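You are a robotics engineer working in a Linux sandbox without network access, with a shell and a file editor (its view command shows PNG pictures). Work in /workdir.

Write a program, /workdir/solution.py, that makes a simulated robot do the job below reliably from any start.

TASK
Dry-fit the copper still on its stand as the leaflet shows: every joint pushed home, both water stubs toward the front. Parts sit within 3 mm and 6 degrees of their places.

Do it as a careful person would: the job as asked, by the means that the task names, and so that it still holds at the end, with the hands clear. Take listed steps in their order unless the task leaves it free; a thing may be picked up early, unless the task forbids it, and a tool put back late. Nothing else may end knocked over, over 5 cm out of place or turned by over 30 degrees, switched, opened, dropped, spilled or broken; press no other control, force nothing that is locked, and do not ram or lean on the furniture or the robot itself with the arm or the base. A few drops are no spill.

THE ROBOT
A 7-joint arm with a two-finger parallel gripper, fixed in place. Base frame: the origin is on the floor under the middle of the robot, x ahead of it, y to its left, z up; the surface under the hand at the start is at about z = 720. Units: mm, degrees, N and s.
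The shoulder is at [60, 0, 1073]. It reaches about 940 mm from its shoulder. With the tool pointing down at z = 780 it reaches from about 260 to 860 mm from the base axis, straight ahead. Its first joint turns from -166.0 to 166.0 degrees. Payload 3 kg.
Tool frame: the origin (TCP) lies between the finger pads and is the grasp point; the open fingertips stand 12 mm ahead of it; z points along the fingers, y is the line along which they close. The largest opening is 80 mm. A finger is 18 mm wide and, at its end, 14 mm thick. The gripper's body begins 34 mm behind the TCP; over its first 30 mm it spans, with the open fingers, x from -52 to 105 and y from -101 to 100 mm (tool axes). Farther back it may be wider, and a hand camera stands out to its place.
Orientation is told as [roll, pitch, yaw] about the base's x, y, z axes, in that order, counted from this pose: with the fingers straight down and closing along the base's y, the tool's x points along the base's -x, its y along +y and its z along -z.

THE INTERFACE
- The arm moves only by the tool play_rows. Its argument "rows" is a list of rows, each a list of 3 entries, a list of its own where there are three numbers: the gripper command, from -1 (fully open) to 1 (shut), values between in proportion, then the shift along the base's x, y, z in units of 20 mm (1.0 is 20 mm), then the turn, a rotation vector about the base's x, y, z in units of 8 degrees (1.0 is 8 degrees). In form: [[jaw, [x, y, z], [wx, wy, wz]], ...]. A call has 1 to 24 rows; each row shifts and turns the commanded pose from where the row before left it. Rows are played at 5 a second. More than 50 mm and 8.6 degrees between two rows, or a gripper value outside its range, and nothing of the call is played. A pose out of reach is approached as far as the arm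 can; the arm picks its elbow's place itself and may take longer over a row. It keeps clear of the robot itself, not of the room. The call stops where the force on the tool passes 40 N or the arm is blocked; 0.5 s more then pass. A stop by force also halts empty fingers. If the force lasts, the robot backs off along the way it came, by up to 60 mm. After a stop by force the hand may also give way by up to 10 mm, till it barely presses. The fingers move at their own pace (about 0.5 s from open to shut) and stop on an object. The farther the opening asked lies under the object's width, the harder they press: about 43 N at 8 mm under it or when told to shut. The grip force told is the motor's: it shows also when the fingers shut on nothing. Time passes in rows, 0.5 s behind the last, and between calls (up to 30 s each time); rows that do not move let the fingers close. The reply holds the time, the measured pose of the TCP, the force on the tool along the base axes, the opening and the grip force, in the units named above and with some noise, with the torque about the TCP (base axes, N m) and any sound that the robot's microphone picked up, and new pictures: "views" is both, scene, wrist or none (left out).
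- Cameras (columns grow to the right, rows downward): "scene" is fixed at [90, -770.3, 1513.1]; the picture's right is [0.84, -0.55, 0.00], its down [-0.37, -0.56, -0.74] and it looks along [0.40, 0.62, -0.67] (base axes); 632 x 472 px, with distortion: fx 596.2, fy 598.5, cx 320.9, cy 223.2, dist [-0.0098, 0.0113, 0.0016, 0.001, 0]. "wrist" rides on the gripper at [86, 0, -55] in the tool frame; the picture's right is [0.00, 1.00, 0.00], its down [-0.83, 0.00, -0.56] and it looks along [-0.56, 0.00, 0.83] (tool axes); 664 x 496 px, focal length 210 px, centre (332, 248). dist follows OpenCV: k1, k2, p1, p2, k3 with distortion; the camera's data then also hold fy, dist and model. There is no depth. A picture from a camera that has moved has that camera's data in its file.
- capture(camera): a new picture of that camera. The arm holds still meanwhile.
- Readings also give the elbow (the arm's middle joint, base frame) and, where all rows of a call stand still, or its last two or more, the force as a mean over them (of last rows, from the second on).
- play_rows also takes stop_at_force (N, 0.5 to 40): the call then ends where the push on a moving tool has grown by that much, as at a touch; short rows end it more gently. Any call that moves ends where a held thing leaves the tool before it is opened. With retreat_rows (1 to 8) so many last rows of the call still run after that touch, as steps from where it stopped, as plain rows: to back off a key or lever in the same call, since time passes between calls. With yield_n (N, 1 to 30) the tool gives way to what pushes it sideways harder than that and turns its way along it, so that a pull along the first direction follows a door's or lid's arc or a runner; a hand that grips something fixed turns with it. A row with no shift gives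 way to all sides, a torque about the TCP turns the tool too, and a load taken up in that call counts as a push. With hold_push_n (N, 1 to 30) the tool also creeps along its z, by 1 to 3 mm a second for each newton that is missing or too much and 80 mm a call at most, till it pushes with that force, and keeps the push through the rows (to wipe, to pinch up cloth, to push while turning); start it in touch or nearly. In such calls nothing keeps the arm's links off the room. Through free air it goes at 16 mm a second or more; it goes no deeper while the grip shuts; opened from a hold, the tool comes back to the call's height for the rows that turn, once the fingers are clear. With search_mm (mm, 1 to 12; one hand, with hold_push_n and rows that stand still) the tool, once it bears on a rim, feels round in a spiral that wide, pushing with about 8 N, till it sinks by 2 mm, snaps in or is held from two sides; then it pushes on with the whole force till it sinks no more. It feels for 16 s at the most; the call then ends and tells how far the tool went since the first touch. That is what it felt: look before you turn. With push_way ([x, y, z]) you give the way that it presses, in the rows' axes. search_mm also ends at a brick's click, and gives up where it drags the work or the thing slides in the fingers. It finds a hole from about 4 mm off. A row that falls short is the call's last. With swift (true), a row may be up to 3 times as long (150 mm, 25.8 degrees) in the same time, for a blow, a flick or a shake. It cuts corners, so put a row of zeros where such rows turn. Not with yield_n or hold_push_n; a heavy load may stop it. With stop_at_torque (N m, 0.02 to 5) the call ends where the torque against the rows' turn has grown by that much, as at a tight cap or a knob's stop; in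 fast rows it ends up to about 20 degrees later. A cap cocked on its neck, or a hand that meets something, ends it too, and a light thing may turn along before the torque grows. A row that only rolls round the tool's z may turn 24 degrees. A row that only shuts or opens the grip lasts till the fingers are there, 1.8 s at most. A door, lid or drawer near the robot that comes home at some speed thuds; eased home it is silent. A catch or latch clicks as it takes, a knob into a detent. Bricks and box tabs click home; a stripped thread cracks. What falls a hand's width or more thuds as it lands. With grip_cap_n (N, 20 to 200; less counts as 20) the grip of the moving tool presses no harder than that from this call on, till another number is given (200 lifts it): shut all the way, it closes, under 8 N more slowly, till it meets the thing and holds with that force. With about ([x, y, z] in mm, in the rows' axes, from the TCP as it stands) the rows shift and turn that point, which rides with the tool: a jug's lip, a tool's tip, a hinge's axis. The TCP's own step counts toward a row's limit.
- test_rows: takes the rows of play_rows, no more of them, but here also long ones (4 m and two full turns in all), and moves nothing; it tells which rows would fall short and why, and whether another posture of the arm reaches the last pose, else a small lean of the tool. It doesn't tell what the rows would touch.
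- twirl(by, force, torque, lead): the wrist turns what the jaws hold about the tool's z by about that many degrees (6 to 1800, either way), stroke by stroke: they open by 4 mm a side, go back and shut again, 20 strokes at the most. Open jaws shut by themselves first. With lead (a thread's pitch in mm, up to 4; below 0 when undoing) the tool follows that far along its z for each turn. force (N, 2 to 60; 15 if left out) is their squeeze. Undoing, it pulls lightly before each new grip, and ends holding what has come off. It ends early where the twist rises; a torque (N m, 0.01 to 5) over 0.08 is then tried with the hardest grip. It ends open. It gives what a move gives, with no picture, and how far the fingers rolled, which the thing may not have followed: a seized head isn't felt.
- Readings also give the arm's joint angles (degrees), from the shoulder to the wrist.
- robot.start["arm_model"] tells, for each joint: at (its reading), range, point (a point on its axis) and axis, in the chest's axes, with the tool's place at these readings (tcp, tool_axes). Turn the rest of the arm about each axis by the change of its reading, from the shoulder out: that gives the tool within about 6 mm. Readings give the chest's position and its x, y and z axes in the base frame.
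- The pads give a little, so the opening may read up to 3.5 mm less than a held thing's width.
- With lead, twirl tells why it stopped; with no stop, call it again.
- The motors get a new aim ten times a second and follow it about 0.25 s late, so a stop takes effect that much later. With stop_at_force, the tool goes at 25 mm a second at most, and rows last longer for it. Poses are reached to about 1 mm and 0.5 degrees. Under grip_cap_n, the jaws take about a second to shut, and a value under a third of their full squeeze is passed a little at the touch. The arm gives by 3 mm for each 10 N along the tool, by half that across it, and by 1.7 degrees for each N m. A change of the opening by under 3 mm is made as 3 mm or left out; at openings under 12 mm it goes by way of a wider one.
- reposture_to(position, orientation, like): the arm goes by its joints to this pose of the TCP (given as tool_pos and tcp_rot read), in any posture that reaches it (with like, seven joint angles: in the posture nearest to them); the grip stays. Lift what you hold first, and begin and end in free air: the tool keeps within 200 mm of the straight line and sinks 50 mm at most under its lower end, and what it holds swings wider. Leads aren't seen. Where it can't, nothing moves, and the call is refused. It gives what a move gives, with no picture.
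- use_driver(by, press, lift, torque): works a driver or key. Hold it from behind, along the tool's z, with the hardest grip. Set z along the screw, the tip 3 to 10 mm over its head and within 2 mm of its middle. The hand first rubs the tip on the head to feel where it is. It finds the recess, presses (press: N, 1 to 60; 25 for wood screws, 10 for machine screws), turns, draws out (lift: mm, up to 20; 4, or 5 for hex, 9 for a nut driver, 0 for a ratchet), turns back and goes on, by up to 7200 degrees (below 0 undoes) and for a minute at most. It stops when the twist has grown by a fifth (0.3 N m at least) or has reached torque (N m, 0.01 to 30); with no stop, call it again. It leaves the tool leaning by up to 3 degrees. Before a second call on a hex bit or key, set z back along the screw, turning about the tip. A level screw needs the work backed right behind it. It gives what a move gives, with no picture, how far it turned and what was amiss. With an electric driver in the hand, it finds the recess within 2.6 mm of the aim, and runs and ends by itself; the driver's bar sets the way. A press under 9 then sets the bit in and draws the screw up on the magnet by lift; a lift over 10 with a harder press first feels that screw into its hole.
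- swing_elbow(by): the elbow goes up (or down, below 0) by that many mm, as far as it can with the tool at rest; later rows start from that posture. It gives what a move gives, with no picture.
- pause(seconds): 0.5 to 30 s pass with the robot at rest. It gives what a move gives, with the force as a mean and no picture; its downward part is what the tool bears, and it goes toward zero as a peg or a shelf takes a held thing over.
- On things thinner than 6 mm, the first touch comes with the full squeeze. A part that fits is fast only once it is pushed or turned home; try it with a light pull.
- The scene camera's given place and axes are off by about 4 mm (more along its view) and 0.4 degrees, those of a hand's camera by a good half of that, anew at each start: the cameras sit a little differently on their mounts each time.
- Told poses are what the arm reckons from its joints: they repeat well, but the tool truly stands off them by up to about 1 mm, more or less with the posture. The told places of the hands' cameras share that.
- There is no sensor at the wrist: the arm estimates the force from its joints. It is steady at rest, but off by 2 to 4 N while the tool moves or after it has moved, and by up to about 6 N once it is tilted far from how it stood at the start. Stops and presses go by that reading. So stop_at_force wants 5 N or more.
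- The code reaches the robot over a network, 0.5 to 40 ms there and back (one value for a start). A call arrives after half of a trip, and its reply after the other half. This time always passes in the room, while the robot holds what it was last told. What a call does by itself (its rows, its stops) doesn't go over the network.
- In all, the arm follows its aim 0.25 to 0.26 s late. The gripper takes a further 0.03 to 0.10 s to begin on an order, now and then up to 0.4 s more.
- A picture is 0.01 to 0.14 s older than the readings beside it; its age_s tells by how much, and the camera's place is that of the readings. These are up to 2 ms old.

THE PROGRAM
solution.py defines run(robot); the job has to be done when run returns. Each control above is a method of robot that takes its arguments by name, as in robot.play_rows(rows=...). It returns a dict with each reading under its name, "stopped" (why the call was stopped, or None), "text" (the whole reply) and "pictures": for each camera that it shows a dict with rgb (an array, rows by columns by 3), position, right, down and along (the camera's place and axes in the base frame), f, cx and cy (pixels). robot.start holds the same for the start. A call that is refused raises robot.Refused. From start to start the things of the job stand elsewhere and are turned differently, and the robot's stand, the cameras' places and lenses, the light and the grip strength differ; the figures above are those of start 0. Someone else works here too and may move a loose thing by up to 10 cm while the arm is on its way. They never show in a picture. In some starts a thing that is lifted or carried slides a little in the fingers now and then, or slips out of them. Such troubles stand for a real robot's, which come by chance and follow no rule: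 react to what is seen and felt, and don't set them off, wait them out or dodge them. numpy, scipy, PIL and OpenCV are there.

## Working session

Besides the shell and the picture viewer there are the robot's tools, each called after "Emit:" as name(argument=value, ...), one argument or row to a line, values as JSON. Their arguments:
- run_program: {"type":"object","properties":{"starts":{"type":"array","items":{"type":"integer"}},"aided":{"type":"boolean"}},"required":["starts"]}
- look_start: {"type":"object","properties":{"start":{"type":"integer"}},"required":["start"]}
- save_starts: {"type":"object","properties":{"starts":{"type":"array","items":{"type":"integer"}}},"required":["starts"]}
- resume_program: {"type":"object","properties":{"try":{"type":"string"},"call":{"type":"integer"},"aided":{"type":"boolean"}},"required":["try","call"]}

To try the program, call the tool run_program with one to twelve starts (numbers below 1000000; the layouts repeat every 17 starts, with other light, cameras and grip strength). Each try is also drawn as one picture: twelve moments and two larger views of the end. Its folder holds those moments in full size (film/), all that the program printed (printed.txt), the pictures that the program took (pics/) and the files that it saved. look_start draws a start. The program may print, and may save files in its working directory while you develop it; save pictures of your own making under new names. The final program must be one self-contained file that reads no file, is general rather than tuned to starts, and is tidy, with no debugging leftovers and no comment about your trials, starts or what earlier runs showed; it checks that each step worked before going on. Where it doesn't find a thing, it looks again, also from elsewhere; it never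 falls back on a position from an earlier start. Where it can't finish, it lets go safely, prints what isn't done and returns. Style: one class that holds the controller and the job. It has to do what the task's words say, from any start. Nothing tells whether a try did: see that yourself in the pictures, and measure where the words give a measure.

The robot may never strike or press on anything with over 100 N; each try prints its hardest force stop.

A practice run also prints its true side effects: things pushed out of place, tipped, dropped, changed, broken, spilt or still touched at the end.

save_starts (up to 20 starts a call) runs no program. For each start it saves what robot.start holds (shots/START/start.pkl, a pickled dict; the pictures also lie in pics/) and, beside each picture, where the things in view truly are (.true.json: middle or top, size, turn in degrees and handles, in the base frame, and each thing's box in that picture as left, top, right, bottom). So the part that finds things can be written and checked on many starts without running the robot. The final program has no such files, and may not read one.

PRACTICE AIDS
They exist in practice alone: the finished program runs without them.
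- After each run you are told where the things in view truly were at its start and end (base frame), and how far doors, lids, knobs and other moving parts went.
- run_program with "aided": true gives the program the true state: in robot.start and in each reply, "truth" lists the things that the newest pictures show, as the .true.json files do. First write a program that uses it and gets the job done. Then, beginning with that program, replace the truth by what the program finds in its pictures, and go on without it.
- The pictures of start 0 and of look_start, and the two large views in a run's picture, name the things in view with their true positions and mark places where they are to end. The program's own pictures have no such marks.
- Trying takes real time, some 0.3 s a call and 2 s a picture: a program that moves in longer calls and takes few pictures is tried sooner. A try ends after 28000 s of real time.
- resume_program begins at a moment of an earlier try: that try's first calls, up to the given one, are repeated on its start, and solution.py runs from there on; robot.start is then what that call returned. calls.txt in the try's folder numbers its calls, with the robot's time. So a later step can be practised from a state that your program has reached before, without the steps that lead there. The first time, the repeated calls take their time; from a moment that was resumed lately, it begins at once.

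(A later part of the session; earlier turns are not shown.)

```bash
cd /workdir; cat dev/src/35_parts.py dev/src/40_plan.py
```

```text
    # ---------------------------------------------------------------- finding the parts

    @staticmethod
    def support(spots):
        """The height of what carries a part at these places of the kit."""
        level = np.full(spots.shape[:-1], float(TABLE_LEVEL))
        for low, high in STAND.boxes[::-1]:
            level[((spots[..., :2] > low[:2]) & (spots[..., :2] < high[:2])).all(-1)] = high[2]
        return level

    def colour_maps(self, views):
        """For each view, how much its pixels look like copper, yellow cloth and paper, and which are usable."""
        layers = []
        for view in views:
            logs = np.log(cv2.GaussianBlur(view.rgb, (0, 0), 0.8) + 6)
            camera = view.tool @ self.mount
            pixels = np.dstack(np.meshgrid(*map(np.arange, logs.shape[1::-1])))
            rays = np.dstack([(pixels - view.centre) / view.focus, np.ones(logs.shape[:2])])
            free = ~self.behind_hand(view, apply(camera, 300 * rays[::4, ::4]).reshape(-1, 3))
            free = cv2.resize(np.uint8(free.reshape(rays[::4, ::4].shape[:2])), logs.shape[1::-1])
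            local = inv(self.kit) @ camera
            rays = rays @ local[:3, :3].T
            spots = local[:3, 3] - rays * local[2, 3] / np.minimum(rays[..., 2:], -0.05)
            ground = self.support(spots)
            near = (abs(spots[..., 0]) < 560) & (abs(spots[..., 1] + 35) < 200) & (free > 0)
            layers.append((logs[..., :2] - logs[..., 1:], ground, near, cv2.erode(free, np.ones((9, 9)))))
        for level in (TABLE_LEVEL, 0, PLATE[1][2]):
            if level not in self.tones:
                self.tones[level] = np.median(np.vstack([hue[near & (ground == level)] for hue, ground, near, _ in layers]), 0)
        maps = []
        for hue, ground, _, free in layers:
            usual = sum((ground == level) * tone[0] for level, tone in self.tones.items())
            wood = self.tones[TABLE_LEVEL]
            cloth = np.clip((hue[..., 1] - hue[..., 0] - wood[1] + wood[0] - 0.3) / 0.15, 0, 1)
            copper = np.clip((hue[..., 0] - cv2.dilate(usual, np.ones((5, 5))) - 0.03) / 0.1, 0, 1) * (1 - cloth)
            paper = np.clip((wood[0] - hue[..., 0] - 0.08) / 0.08, 0, 1) * (ground == TABLE_LEVEL)
            maps.append(np.float32(np.dstack([np.log(np.dstack([copper, cloth, paper]) + 0.15), 0 * free + 1]) * free[..., None]))
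        return maps

    def carve(self, views):
        """How surely each cell of the space over the table is copper, cloth or paper in all the views."""
        volume = np.zeros((*SPACE_CELLS[::-1], 4), np.float32)
        for view, colours in zip(views, self.colour_maps(views)):
            lens = np.array([(view.focus, 0, view.centre[0]), (0, view.focus, view.centre[1]), (0, 0, 1)])
            to_pixel = lens @ (inv(view.tool @ self.mount) @ self.kit @ shift(SPACE_CORNER))[:3] * (CELL, CELL, CELL, 1)
            for level, sheet in enumerate(volume):
                plane = np.c_[to_pixel[:, :2], to_pixel[:, 2:] @ (level, 1)]
                sheet += cv2.warpPerspective(colours, plane, SPACE_CELLS[:2], flags=cv2.INTER_LINEAR | cv2.WARP_INVERSE_MAP)
        seen = volume[..., 3:]
        return ((np.exp(volume[..., :3] / np.maximum(seen, 1)) - 0.15) * (seen > 1.9)).transpose(3, 2, 1, 0)

    @staticmethod
    def likeness(copper, kind, pose, places):
        """How well a part fills the carved copper, and leaves the space round it empty, at these cells."""
        score = 0
        for points, weight in zip(TEMPLATES[kind], (1, -1)):
            points = apply(pose, points)
            cells = np.rint(points[(points[:, 2] > points[:, 2].min() + (weight < 0) * 8) & (points[:, 2] < 125)] / CELL)
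            at = np.ravel_multi_index(places.T, copper.shape)[:, None] + np.int32(cells @ copper.strides / copper.itemsize)
            score = score + weight * copper.take(at, mode="clip").mean(1)
        return score

    def candidates(self, copper, kind, count):
        """The likeliest poses of a kind of part."""
        solid = np.float32(copper[..., 2:].max(2) > 0.45)
        spots = np.argwhere(cv2.morphologyEx(cv2.dilate(solid, np.ones((2, 2))), cv2.MORPH_CLOSE, np.ones((13, 13))))
        local = np.c_[spots * CELL + SPACE_CORNER[:2], np.zeros(len(spots))]
        level = self.support(local)
        found = []
        for pose in [turn(Z, yaw) @ rest for rest, yaws in RESTS[kind] for yaw in yaws]:
            turned, lean = apply(pose, SHAPES[kind].points), angle(pose[:3, 2], Z)
            pose = shift(-np.r_[turned.mean(0)[:2], turned[:, 2].min()]) @ pose
            local[:, 2] = TABLE_LEVEL if 1 < lean < 45 else level
            if kind == "stub" and lean > 45:
                local[norm(local[:, None, :2] - CRADLES[:, :2], axis=2).min(1) < 15, 2] = CRADLE_LEVEL
            scores = self.likeness(copper, kind, pose, np.c_[spots, np.int32(np.rint((local[:, 2] - SPACE_CORNER[2]) / CELL))])
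            for _ in range(4):
                best = scores.argmax()
                found.append((scores[best], local[best].copy(), pose))
                scores[norm(local[:, :2] - local[best, :2], axis=1) < 20] = -1
        chosen = []
        for score, place, pose in sorted(found, key=lambda entry: -entry[0]):
            rivals = [other for _, spot, other in chosen if norm(spot[:2] - place[:2]) < 20]
            if len(rivals) < (4 if kind == "tee" else 2) and all(norm(difference(pose, other)[1]) > 35 for other in rivals):
                chosen.append((score, place, pose))
            if len(chosen) == count:
                break
        return [(score, self.kit @ shift(place) @ pose) for score, place, pose in chosen]

    def scenery(self, without=None):
        """The bodies that may hide a part, with their poses."""
        return [(SOCKET, self.kit)] + [(SHAPES[part.kind], part.pose) for part in self.parts
                                       if part is not without and part is not self.held]

    def fit_resting(self, kind, pose, views, others, blurs=(2.2, 1.4, 0.9, 0.6)):
        """Fits a part that rests on the board, on the table or on both."""
        body = SHAPES[kind]
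        middle = apply(pose, body.points.mean(0))
        others = [(other, at) for other, at in others if norm(apply(at, other.points.mean(0)) - middle) < 190]
        frame = shift(middle) @ turn(Z, bearing(pose[:3, 0 if kind == "swan neck" else 2]))
        spin = 25 if kind in KEYED else 0.001
        if kind == "swan neck":
            spread = (8, 8, 4, 0.2, 8, spin)
        elif abs(pose[2, 2]) < 0.7:
            spread = (8, 8, 0.7, spin, 0.2, 25)
        else:
            spread = (8, 8, 4, 8, 8, spin) if kind in ("boiler", "cone") else (8, 8, 0.7, 0.2, 0.2, spin)
        pose, quality = self.fit(body, pose, views, spread, frame, blurs, others)
        return self.steadied(kind, pose), quality

    def steadied(self, kind, pose):
        """A resting pose without the slight lean that a flat support or a cradle rules out."""
        middle = apply(pose, SHAPES[kind].points.mean(0))
        cradled = kind == "stub" and norm(apply(self.kit, CRADLES) - middle, axis=1).min() < 20
        for axis, limit in ((Z, 2.5), (self.kit[:3, 1], 15 * cradled), (-self.kit[:3, 1], 15 * cradled)):
            if angle(pose[:3, 2], axis) < limit:
                return aligning(pose[:3, 2], axis, middle) @ pose
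        return pose

    def fit_tee(self, pose, views, others):
        """Fits a tee, trying its branch all round."""
        fits = [self.fit_resting("tee", pose @ turn(Z, roll), views, others) for roll in range(0, 360, 45)]
        return max(fits, key=lambda fit: fit[1])

    def find_parts(self, views, kinds):
        """Looks for these parts among the copper that the known ones do not account for."""
        copper, cloth, paper = map(np.ascontiguousarray, self.carve(views))
        self.note_clutter(cloth, paper)

        def strike_out(part):
            cells = (apply(inv(self.kit) @ part.pose, SHAPES[part.kind].points) - SPACE_CORNER) / CELL
            patch = np.zeros(copper.shape[:2], np.uint8)
            cv2.fillConvexPoly(patch, cv2.convexHull(np.int32(cells[:, 1::-1].round())), 1)
            copper[cv2.dilate(patch, np.ones((5, 5))) > 0] = 0

        for part in self.parts:
            strike_out(part)
        copper[paper[..., 0] > 0.5] = 0
        for kind in sorted(kinds, key=SEARCH_ORDER.index):
            best = Record(score=FOUND)
            log = []  #D
            for tried, (likeness, pose) in enumerate(self.candidates(copper, kind, 40)):
                if tried >= 6 and best.score > SURE + (tried < 14) * 0.2:
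                    break
                pose, quality = self.fit_resting(kind, pose, views, self.scenery())
                log.append((likeness + 2 * quality, likeness, quality, pose))  #D
                if likeness + 2 * quality > best.score:
                    best = Record(kind=kind, pose=pose, score=likeness + 2 * quality, placed=False, doubted=False,
                                  renewed=False, misses=0)
            self.log.append((kind, log))  #D
            if best.score > FOUND:
                if kind == "tee":
                    best.pose = self.fit_tee(best.pose, views, self.scenery())[0]
                    log.append((best.score+.001, 0, 0, best.pose))  #D
                self.parts.append(best)
                strike_out(best)

    def note_clutter(self, cloth, paper):
        """Keeps the cloth, and the leaflet that leans back from its foot, as obstacles."""
        foot = cv2.morphologyEx(np.uint8(paper[..., 0] > 0.5), cv2.MORPH_OPEN, np.ones((5, 5)))
        foot[:, :int((BOARD[1][1] - SPACE_CORNER[1]) / CELL)] = 0
        foot[:, -25:] = 0
        edge = np.array([(x, row.argmax(), 0) for x, row in enumerate(foot) if row.any()][::3]).reshape(-1, 1, 3) * CELL
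        sheet = edge + np.arange(0, 330, 10)[:, None] * (0, 0.5, 0.866)
        folds = np.argwhere(cloth[::2, ::2, :16:2] > 0.7) * 2 * CELL
        found = apply(self.kit, np.vstack([sheet.reshape(-1, 3), folds]) + SPACE_CORNER)
        self.clutter = np.vstack([self.clutter, found[cKDTree(self.clutter).query(found)[0] > 6]])

    # ---------------------------------------------------------------- planning grasps

    @staticmethod
    def rolled_up(pose):
        """A round part's pose, turned about its axis so that its x axis points as far up as it can."""
        return pose @ turn(Z, bearing(pose[2])) if abs(pose[2, 2]) < 0.7 else pose

    @staticmethod
    def spins(kind, pose):
        """The turns about a part's axis at which a hold is tried."""
        start = round(bearing(pose[2])) if abs(pose[2, 2]) < 0.7 else 0
        return (0, 180) if kind == "swan neck" else range(start, start + 360, 15)

    @staticmethod
    def holds(kind, axes):
        """The ways to hold a part whose axis has to point these ways in turn, with the least they cost."""
        tilts = (0,) if kind == "boiler" else TILTS
        for roll, tilt, side in product(ROLLS.get(kind, [0]), tilts, (-1, 1)):
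            lean = turn(X, roll) @ turn(Y, side * tilt)
            leans = np.array([abs(angle(axis, Z) - angle(lean[:3, 2], Z)) for axis in axes])
            if leans.max() > 95 or (side > 0 and not tilt % 180):
                continue
            shorts = (0, 4, 8) if 25 < tilt < 155 else [0]
            for (rank, (point, width)), short, (slack, risk) in product(enumerate(HOLDS[kind]), shorts, ((22, 0), (8, 5))):
                cost = 0.15 * rank + short / 10 + risk
                yield Record(cost=cost, least=cost + ((leans / 80) ** 2).sum(), width=width, opening=min(80, width + slack),
                             pose=shift(point) @ lean @ FINGERS_DOWN @ shift(-short * Z))

    def crowding(self, poses, opening, cloud):
        """A cost for how close the hand comes to things at these poses; infinite where it would touch."""
        hand = fingers = 35
        for pose in poses:
            hand = min(hand, self.gap(pose, HAND_BOXES, cloud))
            fingers = min(fingers, self.gap(pose, self.finger_boxes(opening), cloud)) if hand > 5 else 0
            if fingers < 0.5:
                return np.inf
        return 4 * max(0, 1 - hand / 22) ** 2 + 2 * max(0, 1 - fingers / 6) ** 2 + 4 * (fingers < 1.5)

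    def way(self, corners, hold, cloud):
        """A way of the hand through three poses, with the fingers shut at the second, and a first guess of its cost."""
        tool = corners[1]
        cost = self.crowding([tool], hold.opening, cloud) if tool[2, 2] < 0.1 else np.inf
        if np.isfinite(cost):
            sweep = self.gap(tool, self.finger_boxes(hold.opening, hold.width), cloud)
            cost += max(0, 1 - sweep / 3) ** 2 + 3 * (sweep < 1) if sweep > 0 else np.inf
        handicap = (angle(tool[:3, 2], -Z) / 80) ** 2 + sum(norm(difference(tool, other)) < 25 for other in self.tried)
        return Record(cost=cost + handicap, handicap=handicap, corners=corners, opening=hold.opening, joints=None)

    def work_out(self, way, cloud):
        """Finds the best posture from which the arm follows a way, and the way's whole cost."""
        if way.joints is not None or not np.isfinite(way.cost):
            return
        path = self.line(*way.corners, spacing=25)
        crowding = max(way.cost, way.handicap + self.crowding(path, way.opening, cloud))
        way.cost = np.inf
        if np.isfinite(crowding) and all(map(self.in_reach, path)):
            for joints in self.postures(path[0]):
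                passed = self.follow(joints, path)
                room = 0 if passed is None else self.arm_gap(passed, cloud).min()
                if room > 3:
                    cost = crowding + 0.4 * max(map(self.awkwardness, passed)) + 3 * max(0, 1 - room / 40) ** 2 + 4 * (room < 10)
                    if cost < way.cost:
                        way.cost, way.joints = cost, joints

    def clears_part(self, kind, grip, hold):
        """Whether the hand can come in and shut on the part with its pads alone touching it."""
        own = PART_CLOUDS[kind]
        return (self.gap(grip, HAND_BOXES, own, False) > 4
                and self.gap(grip, self.finger_boxes(hold.width + 2), own, False) > 0
                and self.gap(grip @ shift(-20 * Z), self.finger_boxes(hold.opening), own, False) > 3)

    def ways_to_pick(self, kind, pose, hold, spins, cloud):
        ways = {}
        for spin in spins:
            grip = turn(Z, spin) @ hold.pose
            tool = pose @ grip
            way = self.way([tool @ shift(-HOVER * Z), tool, shift(LIFTS.get(kind, 35) * Z) @ tool], hold, cloud)
            if np.isfinite(way.cost) and self.clears_part(kind, grip, hold):
                ways[spin] = way
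        return ways

    def ways_to_place(self, seat, hold, spins, cloud):
        tools = {spin: seat.pose @ turn(Z, spin) @ hold.pose for spin in spins}
        ways = {spin: self.way([shift(seat.out * (seat.gates[0] + 15)) @ tool, tool, tool @ shift(-HOVER * Z)], hold, cloud)
                for spin, tool in tools.items()}
        return {spin: way for spin, way in ways.items() if np.isfinite(way.cost)}

    def best_pair(self, picks, places, surcharge, limit, cloud):
        """The cheapest pair of a way to pick and a way to place that costs less than the limit."""
        best = None
        for least, a, b in sorted((picks[a].cost + places[b].cost + surcharge(b - a), a, b) for a, b in product(picks, places)):
            if least + 0.8 >= limit:
                break
            for way in picks[a], places[b]:
                if picks[a].cost + places[b].cost + surcharge(b - a) < limit:
                    self.work_out(way, cloud)
            cost = picks[a].cost + places[b].cost + surcharge(b - a)
            if cost < limit:
                best, limit = Record(cost=cost, pick=picks[a], place=places[b], spin=b - a), cost
        return best

    def plan(self, part, seat, limit=14.0):
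        """The cheapest way to take a part from where it is to a seat, or None."""
        cloud, best = self.obstacles(without=[part]), None
        poses = [part.pose]
        if part.kind in REVERSIBLE:
            poses.append(part.pose @ shift(SHAPES[part.kind].points[:, 2].max() * Z) @ UPSIDE_DOWN)
            poses = [self.rolled_up(pose) for pose in poses if pose[2, 2] > -0.7]
        trials = [(hold, pose) for pose in poses for hold in self.holds(part.kind, (pose[:3, 2], seat.pose[:3, 2]))]

        def surcharge(spin):
            return seat.keyed * (spin != 0) * (1.5 + abs(wrap(spin)) / 60)

        for hold, pose in sorted(trials, key=lambda trial: trial[0].least):
            if hold.least + 0.8 > limit:
                break
            spins = self.spins(part.kind, pose)
            places = self.ways_to_place(seat, hold, spins, cloud)
            picks = self.ways_to_pick(part.kind, pose, hold, spins, cloud) if places else {}
            pair = self.best_pair(picks, places, surcharge, limit - hold.cost, cloud)
            if pair:
                best, limit = pair, pair.cost + hold.cost
                best.cost, best.hold, best.pose = limit, hold, pose
        return best

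    def plan_nudge(self, part, goal):
        """The cheapest way to grip a part where it is and turn or shift it a little, to the goal."""
        cloud, best, limit = self.obstacles(without=[part]), None, 12.0
        motion = goal @ inv(part.pose)
        for hold in sorted(self.holds(part.kind, [part.pose[:3, 2]]), key=lambda hold: hold.least):
            if hold.least + 0.4 > limit:
                break
            for way in self.ways_to_pick(part.kind, part.pose, hold, self.spins(part.kind, part.pose), cloud).values():
                hover, tool, _ = way.corners
                way.corners = [hover, tool, motion @ tool, motion @ hover]
                if way.cost + hold.cost + 0.4 < limit:
                    self.work_out(way, cloud)
                    if way.cost + hold.cost < limit:
                        limit = way.cost + hold.cost
                        best = Record(cost=limit, hold=hold, pose=part.pose, pick=way)
        return best

    def free_seats(self, part, rest, above=0):
        """Places on the board where a part can be set down in a given way, the roomiest first."""
        cloud, points, seats = self.obstacles(without=[part]), SHAPES[part.kind].points[::5], []
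        turned = apply(rest, points)
        rest = shift(-np.r_[turned.mean(0)[:2], turned[:, 2].min()]) @ rest
        yaws = range(0, 360, 45) if part.kind in KEYED or abs(rest[2, 2]) < 0.7 else [0]
        for x, y, yaw in product(range(-375, 376, 50), range(-160, 101, 40), yaws):
            pose = shift((x, y, above)) @ turn(Z, yaw) @ rest
            if not self.support(apply(pose, points)).any():
                room = cloud.query(apply(self.kit @ pose, points), distance_upper_bound=80)[0].min(initial=80)
                distance = norm(apply(self.kit, (x, y, 0))[:2] - self.shoulder[:2])
                seat = Record(pose=self.kit @ pose, out=Z, gates=(25,), keyed=False)
                seats += [(abs(distance - 480) / 5 - room, seat)] * bool(room > 15)
        return [seat for _, seat in sorted(seats, key=lambda entry: entry[0])]
```

```bash
cd /workdir; cat dev/src/50_handle.py
```

```text
    # ---------------------------------------------------------------- measuring closely

    @staticmethod
    def surface(part):
        return apply(part.pose, SHAPES[part.kind].points[::7])

    @staticmethod
    def top(part):
        """The upper end of a standing part's axis."""
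        return apply(part.pose, (part.pose[2, 2] > 0) * SHAPES[part.kind].points[:, 2].max() * Z)

    def fit_placed(self, part, pose, views, askew=False):
        """Fits a part of the still, which stands straight or, if `askew`, may be caught on a rim."""
        body, others = SHAPES[part.kind], self.scenery(part)
        if part.kind == "pipe":
            frame = shift(apply(self.kit, SOCKET_AT + 40.3 * Z))
            standing = frame @ turn(Z, bearing(self.kit[:3, 0]))
            fits = [self.fit(PIPE_TOP, start, views, (0.001, 0.001, 1, 2, 2, 0.001), frame, (9, *CLOSE_BLURS), others)
                    for start in (standing, shift(standing[:3, 3] - pose[:3, 3]) @ pose)]
            return max(fits, key=lambda fit: fit[1])
        lean = 6 if askew else {"tee": 1.5, "jacket": 1, "swan neck": 1.5}.get(part.kind, 0.1)
        frame = shift(apply(pose, body.points.mean(0))) @ turn(Z, bearing(pose[:3, 0 if part.kind in KEYED else 2]))
        if abs(pose[2, 2]) < 0.5:
            spread = (2, 2, 2, 0.001, 3, 8)
        else:
            spread = (2, 2, 2, 0.2 if part.kind == "swan neck" else lean, lean, 8 if part.kind in KEYED else 0.001)
        return self.fit(body, pose, views, spread, frame, CLOSE_BLURS, others)

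    def measure(self, part, views):
        """Fits a known part to close pictures; tells how much of its outline is where it should be."""
        if part.placed:
            pose, quality = self.fit_placed(part, part.pose, views)
        else:
            pose, quality = self.fit_resting(part.kind, part.pose, views, self.scenery(part), CLOSE_BLURS)
        self.say("measure", part.kind, quality, *difference(part.pose, pose), part=(part.kind, pose))  #D
        if quality > SEEN:
            part.pose = pose
        return quality

    def is_gone(self, part, views, within=380):
        """Whether the pictures show a part's place well, and the part is not there."""
        body, others, telling = SHAPES[part.kind], self.scenery(part), []
        middle = self.surface(part).mean(0)
        for view in views:
            eye = (view.tool @ self.mount)[:3, 3]
            found = norm(eye - middle) < within and self.edges(body, part.pose, view, 3, others)
            if found and found.share > 0.6:
                telling.append(view)
        if not telling:
            return False
        quality = self.fit(body, part.pose, telling, (1, 1, 0.5, 0.1, 0.1, 0.1), None, (1.6, 0.9, 0.6), others)[1]
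        if quality < 0.36: self.say("is_gone?", part.kind, quality, len(telling))  #D
        return quality < GONE

    def fit_in_hand(self, pose, views, spread, blurs=(2, 1.2, 0.8, 0.6), frame=np.eye(4)):
        """Fits the held part in the tool's frame; tells the share and the number of outline points that are seen."""
        body = SHAPES[self.held.kind]
        riding = [Record(**vars(view) | dict(tool=np.eye(4), held=[])) for view in views]
        pose, quality = self.fit(body, pose, riding, spread, frame, blurs)
        found = self.edges(body, pose, riding[0], 2, ())
        return Record(pose=pose, quality=quality, count=quality * len(found.points) if found else 0)

    def follow_slide(self, views, least=1.0):
        """Takes over the held part's new place in the hand, if it has clearly slid by more than `least` mm."""
        part, look, down = self.held, self.held.look, -self.tool[2, :3] * (1, 0, 1)
        kept = self.fit_in_hand(look.pose, views, (0.1,) * 6)
        self.say("held", part.kind, look.quality, kept.quality)  #D
        if kept.quality > 0.8 * look.quality:
            return
        fits = []
        for spread, slides in ((SLIDING, [shift(far * down) for far in (0, 5, 11, -5)]),
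                               (SWINGING, [turn(Y, degrees) for degrees in (0, -9, 9)])):
            fits += [self.fit_in_hand(slide @ look.pose, views, spread, blurs)
                     for slide, blurs in product(slides, (CLOSE_BLURS[2:], (8, *CLOSE_BLURS)))]
            best = max(fits, key=lambda fit: fit.count * (1 - norm(difference(look.pose, fit.pose)) / 100))
            if best.quality > 0.88 * look.quality:
                break
        slide, points = best.pose @ inv(look.pose), apply(look.pose, SHAPES[part.kind].points)
        visible = (apply(slide, points) - points) @ SIGHT_LINE[:3, :3] * (1, 1, 0.25)
        if best.count > 1.2 * kept.count and best.quality > SEEN and norm(visible, axis=1).max() > least:
            part.in_hand, part.look = slide @ part.in_hand, best
            self.say("SLID", best.quality, *difference(np.eye(4), slide))  #D

    # ---------------------------------------------------------------- picking up and setting down

    def probe(self, *poses, force, pace=0.8):
        """Feels its way along poses; tells whether it got there without meeting that much force."""
        return self.play(self.paced(poses, pace), rest=1, stop_at_force=force)

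    def has_room(self, poses, opening, cloud):
        """Whether the hand can go through these poses without touching anything."""
        hand = np.concatenate([HAND_BOXES, self.finger_boxes(opening)])
        return (all(self.gap(pose, hand, cloud) > 0 for pose in poses)
                and self.follow(self.joints, self.line(self.tool, *poses)) is not None)

    def grip(self, part, plan):
        """Measures a part from close by and shuts the fingers on it."""
        part.pose, hold = plan.pose, plan.hold
        self.opening = hold.opening
        self.tried.append(plan.pick.corners[1])
        self.travel(plan.pick.joints)
        grip = inv(part.pose) @ plan.pick.corners[1]
        views = self.look_across(self.surface(part))
        part.doubted = self.measure(part, views) < SEEN
        for other in self.parts:
            if other is not part and not other.placed and not other.renewed and self.is_gone(other, views):
                other.doubted = True
        if any(other.doubted for other in self.parts):
            raise Setback("a part is no longer where it was")
        cloud, sweep = self.obstacles(without=[part]), self.finger_boxes(hold.opening, hold.width)
        grip = max((shift(along * Z) @ grip for along in (0, -1, 1, -2, 2)),
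                   key=lambda grip: min(1.2, self.gap(part.pose @ grip, sweep, cloud)))
        tool = part.pose @ grip
        if not self.has_room([tool @ shift(-30 * Z), tool], hold.opening, cloud):
            raise Setback(f"no room for the hand at the {part.kind}")
        self.settle(tool @ shift(-30 * Z))
        part.doubted = True
        if not self.probe(tool, force=8, pace=5):
            raise Setback(f"the fingers met something on the way to the {part.kind}")
        self.settle(tool)
        self.set_fingers(0)
        self.say("gripped", self.reading["width"], hold.width, *difference(tool, self.tool))  #D
        if abs(self.reading["width"] - hold.width) > 3.5 or self.reading["width"] < 1:
            raise Setback(f"the fingers did not shut well on the {part.kind}")
        step, spin = difference(np.eye(4), inv(self.tool) @ tool)
        part.in_hand = moved(np.eye(4), step * (1, 0, 1), spin * Y) @ inv(grip)
        part.look = Record(pose=part.in_hand, quality=0.55)
        self.held, part.width, part.doubted = part, self.reading["width"], False
        part.opening, self.tried = hold.opening, self.tried[:-1]

    def pick(self, part, plan):
        """Grips a part, notes how it looks in the hand and lifts it."""
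        self.grip(part, plan)
        views = [self.snap()]
        self.follow_slide(views, least=2)
        part.look = self.fit_in_hand(part.in_hand, views, (0.5, 0.3, 0.5, 0.5, 0.5, 0.5))
        self.glide(shift(LIFTS.get(part.kind, 35) * Z) @ self.aim, pace=8)

    def let_go(self):
        """Opens the fingers and draws the hand back."""
        part, self.held = self.held, None
        part.pose = self.tool @ part.in_hand
        self.set_fingers(part.opening)
        self.glide(self.aim @ shift(-HOVER * Z), pace=12)

    def swing(self, goal, lift=1.5):
        """Lifts the held part a little and turns it about its own origin to the goal's bearing."""
        part = self.held
        start = self.aim @ part.in_hand
        goal = shift((start[2, 3] - goal[2, 3]) * Z) @ goal
        self.glide(*[shift(lift * Z) @ between(start, goal, share) @ inv(part.in_hand) for share in np.linspace(0, 1, 12)],
                   pace=8)

    def twist(self, part, degrees):
        """Turns a loose standing part about its own axis, if the hand can."""
        goal = part.pose @ turn(Z, degrees)
        plan = self.plan_nudge(part, goal)
        if plan:
            self.grip(part, plan)
            self.swing(shift(part.pose[:3, 3] - goal[:3, 3]) @ goal)
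            self.probe(shift(-2 * Z) @ self.aim, force=6)
            self.let_go()

    def set_down(self, rests):
        """Puts the held part on a free place of the board, resting in one of these ways or else as it hangs."""
        part, cloud = self.held, self.obstacles()
        hold = Record(pose=inv(part.in_hand), width=part.width, opening=part.opening)
        hanging = inv(self.kit) @ self.tool @ part.in_hand
        for rest, above in [*product(rests, (0, 6)), *product([hanging], (6, 20, 45))]:
            for seat in self.free_seats(part, shift(-rest[:3, 3]) @ rest, above)[:25]:
                ways = self.ways_to_place(seat, hold, self.spins(part.kind, seat.pose), cloud)
                for way in sorted(ways.values(), key=lambda way: way.cost)[:3]:
                    self.work_out(way, cloud)
                    if np.isfinite(way.cost):
                        self.travel(way.joints)
                        self.follow_slide([self.snap()])
                        tool = way.corners[1] @ inv(hold.pose) @ inv(part.in_hand)
                        self.settle(shift(25 * Z) @ tool)
                        self.probe(shift(-(6 + above) * Z) @ tool, force=6, pace=2)
                        self.let_go()
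                        part.doubted = rest is hanging
                        return
        raise Setback(f"no place to put the {part.kind} down")

    # ---------------------------------------------------------------- making the joints

    def height(self, tool, out):
        """How far the tool is from a pose, against the way in."""
        return np.dot(self.tool[:3, 3] - tool[:3, 3], out)

    def line_up(self, index, spin):
        """Measures a step's seat and the held part; returns the seat and the tool's pose there."""
        seat, part = self.seat(index), self.held
        views = self.look_across(self.mouth(seat))
        for base in seat.bases:
            self.measure(base, views)
        self.follow_slide(views)
        part.in_hand = self.fit_in_hand(part.in_hand, views, (0.2, 0.2, 0.01, 0.02, 0.02, 0.02), frame=SIGHT_LINE).pose
        seat = self.seat(index)
        tool = seat.pose @ turn(Z, spin) @ inv(part.in_hand)
        if not self.has_room([shift(far * seat.out) @ tool for far in (seat.gates[0], 2)], part.width, self.obstacles()):
            raise Setback(f"the {part.kind} has to be gripped anew")
        return seat, tool

    def enter(self, tool, out, gate, hops, guess=np.zeros(3), pivot=None):
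        """Feels for the way past a rim `gate` mm before the seat; returns the tool's seat in line with it.

        The part's foot is tried at places round the guess: shifted there, or swung there about a pivot.
        """
        across = np.linalg.svd([out])[2][1:]
        for hop in hops:
            aside = guess + 0.7 * (hop @ across)
            if pivot is None:
                trial = shift(aside) @ tool
            else:
                trial = turn(np.degrees(np.cross(aside, out)) / pivot, about=apply(tool @ self.held.in_hand, pivot * Z)) @ tool
            self.settle(shift(out * (gate + 2.5)) @ trial, within=0.5)
            self.probe(shift(out * (gate - 5)) @ trial, force=8, pace=1)
            self.say("enter", gate, aside, self.height(trial, out), (self.tool[:3, 3] - trial[:3, 3]) @ across.T)  #D
            if self.height(trial, out) < gate - 2.7:
                return trial
            self.play([shift(2.5 * out) @ self.aim])
        return None

    def push_home(self, tool, out):
        """Slides the held part to its seat and presses it on."""
        if self.height(tool, out) > 4:
            self.probe(shift(2 * out) @ tool, force=10, pace=5)
        for force in (12, 22):
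            self.probe(shift(-12 * out) @ tool, force=force, pace=1 if self.height(tool, out) < 20 else 3)
            self.say("push", force, self.height(tool, out), bool(self.reading["stopped"]))  #D
            if self.height(tool, out) < 1.5:
                return

    def start_lowering(self, seat, tool, attempt):
        """Gets a part that goes on from above past its first rim."""
        entered = self.enter(tool, seat.out, seat.gates[0], HOPS[:(7, 19, 37)[attempt]])
        if entered is None or seat.index > RISER:
            return None if entered is None else tool
        drift = (apply(self.kit, BOILER_AT) - seat.pose[:3, 3]) * (1, 1, 0)
        return shift(drift * min(1, 0.8 / (norm(drift) + 1e-9))) @ entered

    def finish_lowering(self, seat, tool):
        """Takes a part down its guide, past the rim of a loose part on the pipe if there is one, and home."""
        if len(seat.gates) > 1 and self.height(tool, seat.out) > 6:
            gate = seat.gates[1]
            guess = self.top(seat.bases[1]) - seat.pose[:3, 3] - gate * seat.out
            if not self.probe(shift((gate + 3) * seat.out) @ tool, force=10, pace=5):
                self.probe(shift((gate + 3) * seat.out) @ tool, force=20, pace=3)
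            if self.height(tool, seat.out) > gate + 10 or self.enter(
                    tool, seat.out, gate, HOPS[:19], guess * min(1, 2.2 / norm(guess)), 51 if seat.keyed else None) is None:
                self.probe(shift(gate * seat.out) @ tool, force=8)
                return
        self.push_home(tool, seat.out)

    def give(self, seat):
        """How far a tee yields to a push on its branch, as the pipe rocks in its socket."""
        return 0.042 * (seat.pose[2, 3] - self.fitted[PIPE].pose[2, 3])

    def start_plugging(self, seat, tool, attempt):
        """Gets a water stub into its tee, which gives way and can turn."""
        trial = shift(0.5 * (HOPS[attempt] @ seat.pose[:3, :2].T)) @ tool
        self.settle(shift(seat.out * (seat.gates[0] + 2.5)) @ trial, within=0.5)
        self.probe(shift((1.5 - self.give(seat)) * seat.out) @ trial, force=7, pace=1)
        self.say("plug", attempt, self.height(tool, seat.out), self.give(seat), bool(self.reading["stopped"]))  #D
        return tool if self.height(tool, seat.out) < (seat.gates[0] - self.give(seat)) / 2 else None

    def finish_plugging(self, seat, tool):
        """Turns the tee to the front by its stub, pushes the stub home and levers the upper tee upright."""
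        front = -self.kit[:3, 1]
        axis = apply(seat.bases[0].pose, BRANCH[:3, 3])
        middle = np.r_[apply(self.kit, SOCKET_AT)[:2], axis[2]]
        square = shift(middle - axis) @ aligning(seat.out, front, axis) @ tool
        self.glide(tool, square, pace=1.5)
        self.probe(shift(-(self.give(seat) + 1) * front) @ square, force=9, pace=1)
        self.say("pushed", self.height(square, front), bool(self.reading["stopped"]))  #D
        if seat.index == UPPER_STUB:
            lifted, eased = (turn(np.cross(front, Z), up, about=middle + 21 * front) @ square for up in (10, -3))
            self.glide(shift(self.height(square, front) * front) @ lifted, pace=3)
            self.glide(shift(0.5 * front + 0.7 * Z) @ lifted, pace=1, rest=2)
            self.glide(shift(0.3 * front) @ eased, pace=1, rest=1)

    def dipped(self, seat, tool):
        """The tool's pose with the swan neck's pipe end lower than its riser end."""
        return turn(seat.pose[:3, 1], 3, about=apply(seat.pose, SWAN_ENDS[1])) @ tool

    def start_bridging(self, seat, tool, attempt):
        """Sets one end of the swan neck on the pipe, which can rock."""
        lean = (self.top(seat.bases[1]) - apply(seat.pose, SWAN_ENDS[1])) * (1, 1, 0)
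        caught = self.enter(self.dipped(seat, tool), Z, seat.gates[0], HOPS[:(7, 19, 37)[attempt]], lean)
        return None if caught is None else tool

    def finish_bridging(self, seat, tool):
        """Draws the pipe upright, lowers the other end over the riser and presses both on."""
        level = shift((seat.gates[0] - 5) * Z)
        for hop in HOPS[:7]:
            trial = shift(0.7 * np.r_[hop, 0]) @ tool
            self.settle(level @ self.dipped(seat, trial), within=0.5)
            self.probe(level @ trial, force=6, pace=0.5)
            off = difference(level @ trial, self.tool)
            self.say("levelled", hop, *off, bool(self.reading["stopped"]))  #D
            if off[0][2] < 1 and abs(off[1] @ seat.pose[:3, 1]) < 0.7:
                break
        self.push_home(trial, Z)

    def method(self, index):
        """How a step's joint is begun and finished, and how often it is tried."""
        if index in WATER_STUBS:
            return self.start_plugging, self.finish_plugging, 7
        if index == SWAN_NECK:
            return self.start_bridging, self.finish_bridging, 3
        return self.start_lowering, self.finish_lowering, 3

    def place(self, index, plan):
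        """Carries the held part to its seat and makes the joint; looks anew after each miss."""
        start, finish, attempts = self.method(index)
        self.tried.append(plan.place.corners[1])
        self.travel(plan.place.joints)
        stand_off = self.aim
        for attempt in range(attempts):
            seat, tool = self.line_up(index, plan.spin)
            entered = start(seat, tool, attempt)
            if entered is not None:
                self.fitted[index], self.held.placed = self.held, True
                finish(seat, entered)
                self.let_go()
                return
            self.glide(shift(10 * seat.out) @ self.aim, stand_off, pace=5)
        raise Setback(f"the {self.held.kind} did not find its joint")

    def reseat(self, index):
        """Grips a part on the pipe or in a tee again, turns it to the front and pushes it home."""
        part, seat = self.fitted[index], self.seat(index)
        goal = seat.pose if seat.keyed else seat.pose @ turn(Z, bearing((inv(seat.pose) @ part.pose)[:3, 0]))
        plan = self.plan_nudge(part, goal) or self.plan_nudge(part, goal := between(part.pose, goal, 0.5))
        if not plan:
            raise Setback(f"no way to grip the {part.kind} again")
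        self.grip(part, plan)
        if index in THREADED:
            self.swing(goal)
        self.method(index)[1](seat, goal @ inv(part.in_hand))
        self.let_go()
```

```bash
cd /workdir; cat dev/src/60_job.py; cat dev/tail.py; cat dev/mk.py
```

```text
    # ---------------------------------------------------------------- keeping track of the parts

    def survey(self):
        """Finds the kit and all its parts, and the camera's true place on the hand."""
        self.parts, self.opening = [], 80.0
        self.glide(shift(max(1, 1090 - self.tool[2, 3]) * Z) @ self.tool, pace=40)
        self.find_kit(look_round=self.tries[SURVEY] > 1)
        views = self.overview()
        quality = self.calibrate(views)
        self.say("kit", quality)  #D
        if quality < SEEN:
            raise Setback("the stand was not found")
        self.find_parts(views, KIT)
        self.calibrate_closely(views)
        for part in self.parts:  #D
            self.say("found", part.kind, part.score, part=(part.kind, part.pose))  #D
        self.done.add(SURVEY)
        for part in self.parts:
            part.doubted = part.score < SURE
        if self.missing() or any(part.doubted for part in self.parts):
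            self.take_stock(views)

    def calibrate_closely(self, views):
        """Fits the camera's place on the hand and the socket's place from four sides."""
        top, back = apply(self.kit, SOCKET_AT + 75 * Z), bearing(self.kit[:3, 1])
        close = [self.look_from(self.viewpoints(top, 130, back + way, slant, (off, 30)))
                 for way, slant, off in ((80, 35, 35), (0, 60, 25), (0, 10, 45), (-80, 35, 35))]
        kit, quality = self.fit(SOCKET, self.kit, views + close, (5, 5, 5, 0.02, 0.02, 0.02), self.kit @ shift(SOCKET_AT),
                                (8, *CLOSE_BLURS), self.scenery()[1:], calibrate=True)
        self.say("calibrated", quality, *difference(self.kit, kit), *difference(CAMERA_MOUNT, self.mount), apply(kit, SOCKET_AT))  #D
        if quality < SEEN:
            raise Setback("the stand's socket was not found")
        correction, self.kit = kit @ inv(self.kit), kit
        self.clutter = apply(correction, self.clutter)
        for part in self.parts:
            part.pose = correction @ part.pose

    def missing(self):
        return list((Counter(KIT) - Counter(part.kind for part in self.parts)).elements())

    def look_round(self, point, distance, slant):
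        """Pictures of a place from three sides."""
        back = bearing(self.kit[:3, 1]) + 15 * (sum(self.tries.values()) % 3 - 1)
        return [self.look_from(self.viewpoints(point, distance, back + way, slant)) for way in (-60, 0, 60)]

    def take_stock(self, views=None):
        """Looks over the table, forgets what is no longer in its place and searches for it."""
        views = views or self.overview(swing=20 * (sum(self.tries.values()) % 3 - 1))
        gone = [part for part in self.parts if not part.placed and (part.doubted or self.is_gone(part, views, 520))]
        for index, part in sorted(self.fitted.items(), reverse=True):
            if any(index in STEPS[other].bases for other in self.fitted):
                continue
            if part.doubted or self.is_gone(part, views, 520):
                gone.append(self.fitted.pop(index))
                self.done -= {index, CHECK}
        self.parts = [part for part in self.parts if not any(part is other for other in gone)]
        known = len(self.parts)
        self.find_parts(views, self.missing())
        found, self.parts = self.parts[known:], self.parts[:known]
        self.say("stock: gone", [part.kind for part in gone], "found", [(part.kind, round(part.score, 2)) for part in found])  #D
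        places = [self.surface(part).mean(0) for part in found + gone if part.kind not in self.kinds(found, SURE)]
        self.parts += found
        for place in places[:3]:
            views = views + self.look_round(np.r_[place[:2], self.kit[2, 3]], 250, 25)
        if places:
            self.parts = self.parts[:known]
            self.find_parts(views, self.missing())
        for part in self.parts[known:]:
            part.renewed = any(norm(part.pose[:3, 3] - other.pose[:3, 3]) < 10 for other in gone)
            self.say("found", part.kind, part.score, part.pose[:3, 3], part.pose[:3, 2], part=(part.kind, part.pose))  #D
        self.say("missing", self.missing())  #D

    @staticmethod
    def kinds(parts, score):
        """The kinds of which all these parts have at least that score."""
        return {part.kind for part in parts} - {part.kind for part in parts if part.score < score}

    # ---------------------------------------------------------------- the job

    def seat(self, index):
        """Where a step's part belongs, by the parts that carry it as they really stand."""
        step = STEPS[index]
        bases = [self.fitted[base] for base in step.bases]
        base = bases[0].pose if bases else self.kit
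        if index in THREADED:
            base = aligning(Z, base[:3, 2], base[:3, 3]) @ shift(base[:3, 3] - self.kit[:3, 3]) @ self.kit
        pose = base @ step.place
        if index == SWAN_NECK:
            riser = self.top(bases[0])
            pose = shift(riser - step.gates[0] * Z) @ turn(Z, bearing(apply(self.kit, SOCKET_AT) - riser)) @ shift(SWAN_ENDS[1])
        elif len(bases) > 1:
            pose = shift(pose[:3, 2] * (self.top(bases[1])[2] - step.gates[1] - pose[2, 3])) @ pose
        out = pose[:3, 2] * (1 if pose[2, 2] > -0.5 else -1)
        return Record(index=index, kind=step.kind, bases=bases, pose=pose, out=out, gates=step.gates, keyed=step.kind == "tee")

    @staticmethod
    def mouth(seat):
        """Points round the rims that a part meets first on the way to its seat."""
        points = apply(seat.pose, SHAPES[seat.kind].points)
        along = points @ seat.out
        return points[along < along.min() + 0.5] + seat.gates[0] * seat.out

    def choose(self, seat):
        """The loose part that rests most nearly as it has to sit."""
        def misfit(part):
            rise = abs(part.pose[2, 2]) if part.kind in REVERSIBLE else part.pose[2, 2]
            return abs(rise - seat.pose[2, 2]) + norm(part.pose[:3, 3] - seat.pose[:3, 3]) / 5000

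        loose = [part for part in self.parts if part.kind == seat.kind and not part.placed]
        if not loose:
            raise Setback(f"no {seat.kind} was found")
        return min(loose, key=misfit)

    @staticmethod
    def rests(seat):
        """The ways to set a seat's part down from which it can be brought to the seat, the best first."""
        standing = [] if seat.kind == "pipe" or abs(seat.pose[2, 2]) < 0.5 else [UPRIGHT if seat.pose[2, 2] > 0 else UPSIDE_DOWN]
        return standing + ([] if seat.kind in ("boiler", "cone") else [LYING])

    def bring(self, index):
        """Picks a step's part up and fits it; where no one grip does both, it is put down on the way."""
        seat = self.seat(index)
        part = self.choose(seat)
        plan = self.plan(part, seat)
        if plan and seat.keyed and plan.spin and abs(part.pose[2, 2]) > 0.9:
            self.twist(part, -wrap(plan.spin))
            plan = self.plan(part, seat)
        if plan:
            self.say("plan", STEPS[index].name, plan.cost, plan.hold.pose[:3, 3], plan.hold.pose[:3, 2], plan.spin)  #D
            self.pick(part, plan)
            self.place(index, plan)
            return
        for rest in self.rests(seat):
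            for spot in self.free_seats(part, rest)[:12:4]:
                if plan := self.plan(part, spot, 30):
                    self.say("staging", STEPS[index].name, plan.cost)  #D
                    self.pick(part, plan)
                    self.set_down([rest])
                    return
        part.doubted = True
        raise Setback(f"no way to bring the {part.kind} to its seat")

    def inspect(self, index, part, views):
        """Fits a part at its seat, or caught on the rim before it; tells how well it is seen there."""
        seat = self.seat(index)
        home = seat.pose @ turn(Z, bearing((inv(seat.pose) @ part.pose)[:3, 0]))
        rim = 0 if index == LOWER_TEE else seat.gates[-1]
        pose, quality = self.fit_placed(part, part.pose, views)
        starts = [(home, False, 0.02), (shift(rim * seat.out) @ home, False, 0.05), (shift(rim / 2 * seat.out) @ home, True, 0.07)]
        if quality < SEEN and seat.keyed:
            starts += [(start @ turn(Z, spin), False, 0.05) for start, *_ in starts[:2] for spin in range(30, 360, 30)]
        fits = [(pose, quality)]
        for start, askew, handicap in starts:
            pose, quality = self.fit_placed(part, start, views, askew)
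            fits.append((pose, quality - handicap))
        pose, quality = max(fits, key=lambda fit: fit[1])
        self.say("inspect", STEPS[index].name, tuple(fit[1] for fit in fits[:4]), *difference(seat.pose, pose), part=(part.kind, pose))  #D
        if quality > SEEN:
            part.pose = pose
        return quality

    def is_home(self, index):
        """Whether a part, as last measured, is on its seat and points the right way."""
        part, seat = self.fitted[index], self.seat(index)
        ends = SWAN_ENDS if index == SWAN_NECK else np.zeros((1, 3))
        along = (apply(part.pose, ends) - seat.pose[:3, 3]) @ seat.out
        askew = abs(wrap(bearing(part.pose[:3, 0 if seat.keyed else 2]) - bearing(-self.kit[:3, 1])))
        limit = 12 if seat.keyed else 3.5 if index in WATER_STUBS else 180
        return along.max() < 2.4 and norm(part.pose[:3, 3] - seat.pose[:3, 3]) < 5 and askew <= limit

    def verify(self, index, views):
        """Measures a part that has been fitted; the step is done if it is home or will not get any nearer."""
        part = self.fitted[index]
        for base in self.seat(index).bases if index in THREADED + WATER_STUBS else ():
            self.measure(base, views)
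        if self.inspect(index, part, views) < SEEN:
            views = self.look_round(self.surface(part).mean(0), 170, 55)
            part.doubted = self.inspect(index, part, views) < SEEN
        if part.doubted:
            raise Setback(f"the {part.kind} is not on its seat")
        part.misses += not self.is_home(index)
        if self.is_home(index) or part.misses > 3:
            self.done.add(index)
            self.tried = []
        if not self.is_home(index): self.say("NOT HOME", STEPS[index].name)  #D

    def do_step(self, index):
        if index in self.fitted and index not in THREADED + WATER_STUBS:
            self.fitted.pop(index).placed = False
        if index in self.fitted:
            self.reseat(index)
        else:
            self.bring(index)
        if index in self.fitted:
            self.verify(index, self.look_across(self.surface(self.fitted[index])))

    def check_still(self):
        """Looks the whole still over, and reopens the steps of water stubs that have shifted."""
        back = bearing(self.kit[:3, 1])
        views = [self.look_from(self.viewpoints(apply(self.kit, (95, -25, height)), 160, back + way, 55))
                 for way, height in ((60, 120), (60, 250), (-10, 250), (-10, 120))]
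        if any(self.is_gone(part, views) for part in self.parts):
            raise Setback("a part has left its seat")
        self.done.add(CHECK)
        for index in WATER_STUBS:
            self.done.remove(index)
            self.verify(index, views)
            if index not in self.done:
                self.done.discard(CHECK)

    def recover(self, index):
        """Frees the hand after a setback and finds out how things stand."""
        part, bumped = self.held, self.reading["stopped"]
        if part and self.is_holding() and not part.placed:
            self.set_down(self.rests(self.seat(index)))
        else:
            if part:
                self.held, part.pose, part.doubted = None, self.tool @ part.in_hand, True
                if not part.placed:
                    part.pose = shift((self.kit[2, 3] - self.surface(part)[:, 2].min()) * Z) @ part.pose
            self.set_fingers(self.reading["width"] + 20)
            cloud = self.obstacles(without=[other for other in self.parts if other is part])
            for retreat in (shift(-HOVER * self.aim[:3, 2]), shift(HOVER * Z)):
                if self.is_free([retreat @ self.aim], 10, cloud):
                    self.glide(retreat @ self.aim, pace=12)
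        for part in self.parts:
            if part.doubted and 0 <= index < CHECK and part.kind == STEPS[index].kind:
                self.look_on_seat(index, part)
        if index == CHECK or bumped or self.missing() or any(part.doubted for part in self.parts):
            self.take_stock()

    def look_on_seat(self, index, part):
        """Finds out whether a part that was lost over its seat has come to rest there."""
        seat = self.seat(index)
        if part is self.fitted.get(index) or (not part.placed and index not in self.fitted and norm(
                np.cross(part.pose[:3, 3] - seat.pose[:3, 3], seat.out)) < 15):
            part.pose = seat.pose @ turn(Z, bearing((inv(seat.pose) @ part.pose)[:3, 0]))
            views = self.look_round(self.surface(part).mean(0), 170, 55)
            if self.inspect(index, part, views) > SEEN + 0.1:
                self.fitted[index], part.placed, part.doubted = part, True, False
                self.verify(index, views)

    def next_step(self):
        return min(set(range(SURVEY, CHECK + 1)) - self.done, default=None)

    def build(self):
        """Does the steps in their order, each until it is seen to be done."""
        trouble = None
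        while (index := self.next_step()) is not None and self.tries[index] < ATTEMPTS:
            self.tries[index] += 1
            try:
                if trouble and index != SURVEY:
                    self.recover(index)
                elif index == SURVEY:
                    self.survey()
                elif index == CHECK:
                    self.check_still()
                else:
                    self.do_step(index)
                trouble = None
                self.checkpoint()  #D
            except (Setback, self.robot.Refused) as error:
                self.say("SETBACK", error)  #D
                trouble = error
        self.leave(index)
        undone = [step.name for i, step in enumerate(STEPS) if i not in self.fitted or not self.is_home(i)]
        if undone:
            print("Not done:", ", ".join(undone), f"({trouble})" if trouble else "")
        else:
            print("The still is dry-fitted.")

    def leave(self, index):
        """Puts down what the hand may still hold, and takes the hand away from the still."""
        try:
            if self.held and self.is_holding() and not self.held.placed:
                self.set_down(self.rests(self.seat(index)))
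            elif self.held:
                self.let_go()
            if self.parts:
                self.look_from(self.viewpoints(apply(self.kit, (20, 0, 200)), 380, bearing(self.kit[:3, 1]), 45))
        except (Setback, self.robot.Refused) as error:
            print("The hand could not be cleared:", error)

    def say(self, *words, **more):  #D
        pass  #D

    def checkpoint(self):  #D
        pass  #D


def run(robot):
    StillBuilder(robot).build()


RESUME = None
UPTO = None
#STATE


def run(robot):
    import pickle, time, base64, traceback
    np.set_printoptions(precision=2, suppress=True, linewidth=220)
    names = {'riveted copper boiler':'boiler','vapour cone':'cone','still collar':'collar','still cap':'cap','column tube':'column','column reducer':'reducer','copper stub':'stub','long condenser pipe':'pipe','water jacket':'jacket','jacket tee':'tee','swan neck':'swan neck'}
    logf = open("log.txt", "w")
    t0 = time.time()

    class Spy:
        calls, trace = 0, []
        truth = robot.start.get("truth") or []
        start, Refused = robot.start, robot.Refused
        def __getattr__(self, name):
            def call(**kw):
                r = getattr(robot, name)(**kw)
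                Spy.calls += 1
                Spy.trace.append((Spy.calls, name, {k: v for k, v in kw.items() if k != "rows"}, {k: r.get(k) for k in ("t", "joint angles", "tool_pos", "tcp_rot", "contact_force", "width", "stopped")}))
                if r.get("truth") and r.get("pictures"): Spy.truth = r["truth"]
                if r.get("stopped") and "as much as was asked" not in r["stopped"]: print("   STOP", Spy.calls, r["stopped"], file=logf)
                extra = [l for l in r["text"].split("\n") if "sound" in l or "heard" in l or "click" in l or "thud" in l]
                if extra: print("   SOUND", Spy.calls, extra, file=logf)
                return r
            return call

    class Dev(StillBuilder):
        shots = []
        def say(self, *words, part=None):
            text = " ".join(f"{w:.2f}" if isinstance(w, float) else str(np.round(w, 2)) if isinstance(w, (np.ndarray, tuple)) else str(w) for w in words)
            if part and Spy.truth:
                pts = apply(part[1], SHAPES[part[0]].points); local = SHAPES[part[0]].points
                c = apply(part[1], (local.min(0) + local.max(0)) / 2)
                same = [t for t in Spy.truth if names.get(t["name"]) == part[0]]
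                if same:
                    t = min(same, key=lambda t: norm(c - t["centre"]))
                    text += f" | est-true {c - t['centre']} yaw {t['yaw']}/{bearing(part[1][:3,0]):.0f} tilt {t.get('tilt')}/{angle(part[1][:3,2], Z):.1f}"
            print(f"[{Spy.calls} {self.reading['t']:.0f}s {time.time()-t0:.0f}r v{len(self.shots)}]", text, "F", np.round(self.reading["contact_force"], 0), file=logf, flush=True)
        def snap(self):
            r = self.robot.capture(camera="wrist")
            view = self.view(r["pictures"]["wrist"], self.reading)
            pic = dict(r["pictures"]["wrist"]); pic["rgb"] = cv2.imencode(".png", pic["rgb"])[1]
            self.shots.append(dict(pic=pic, reading={k: v for k, v in self.reading.items() if k != "pictures"}, truth=r.get("truth"), state=self.state(), call=Spy.calls))
            return view
        def state(self):
            return pickle.dumps({k: getattr(self, k) for k in ("kit", "mount", "parts", "fitted", "done", "tries", "held", "tones", "aim", "opening")} | {"clutter": np.float16(self.clutter)})
        def checkpoint(self):
            n = len(self.done) - 1
            pickle.dump((Spy.calls, self.state()), open(f"state{n}.pkl", "wb"))
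            self.say("=== checkpoint", n)
            if UPTO is not None and n >= UPTO: raise KeyboardInterrupt

    if RESUME and "wrist" not in (robot.start.get("pictures") or {}):
        Spy.start = dict(robot.start, pictures=robot.capture(camera="wrist")["pictures"]); Spy.calls += 1
    if RESUME:
        Spy.start = dict(RESUME["start"], **{k: v for k, v in Spy.start.items()})
    b = Dev(Spy())
    if RESUME:
        Spy.calls += RESUME["calls"]
        vars(b).update(pickle.loads(base64.b64decode(RESUME["state"]))); b.clutter = np.float64(b.clutter)
    try:
        if "experiment" in globals(): experiment(b)
        else: b.build()
    except KeyboardInterrupt:
        pass
    except Exception:
        traceback.print_exc(file=logf); print(traceback.format_exc()[-300:])
    finally:
        pickle.dump(dict(shots=Dev.shots, trace=Spy.trace, start={k: Spy.start[k] for k in ("arm_model", "chest position")}), open("shots.pkl", "wb"))
        for t in (Spy.truth or []): print("TRUTH", t["name"], t["centre"], t["yaw"], t["tilt"], t["foot_top_z"], file=logf)
        print("fitted", len(b.fitted), "t", b.reading["t"], "real", round(time.time() - t0), "pics", len(Dev.shots))
        logf.close()
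# mk.py [upto=N] [from=RUNDIR:STEP] [exp=file] : builds solution.py with the dev tail
import sys,pickle,base64,subprocess,glob
a=dict(x.split('=') for x in sys.argv[1:])
subprocess.run('cd /workdir; cat dev/src/*.py > dev/still.py',shell=True)
t=open('/workdir/dev/tail.py').read()
if 'upto' in a: t=t.replace('UPTO = None','UPTO = '+a['upto'])
if 'from' in a:
    d,k=a['from'].split(':'); d=glob.glob(f'/workdir/runs/{d}*')[0]
    calls,state=pickle.load(open(f'{d}/state{k}.pkl','rb'))
    st=pickle.load(open(f'{d}/shots.pkl','rb'))['start']
    t=t.replace('#STATE','RESUME = '+repr(dict(calls=calls,state=base64.b64encode(state),start=st)))
    print('resume',d.split('/')[-1],'call',calls)
open('/workdir/solution.py','w').write(open('/workdir/dev/still.py').read()+t+(open(a['exp']).read() if 'exp' in a else ''))
subprocess.run('python3 -m py_compile /workdir/solution.py',shell=True)
```

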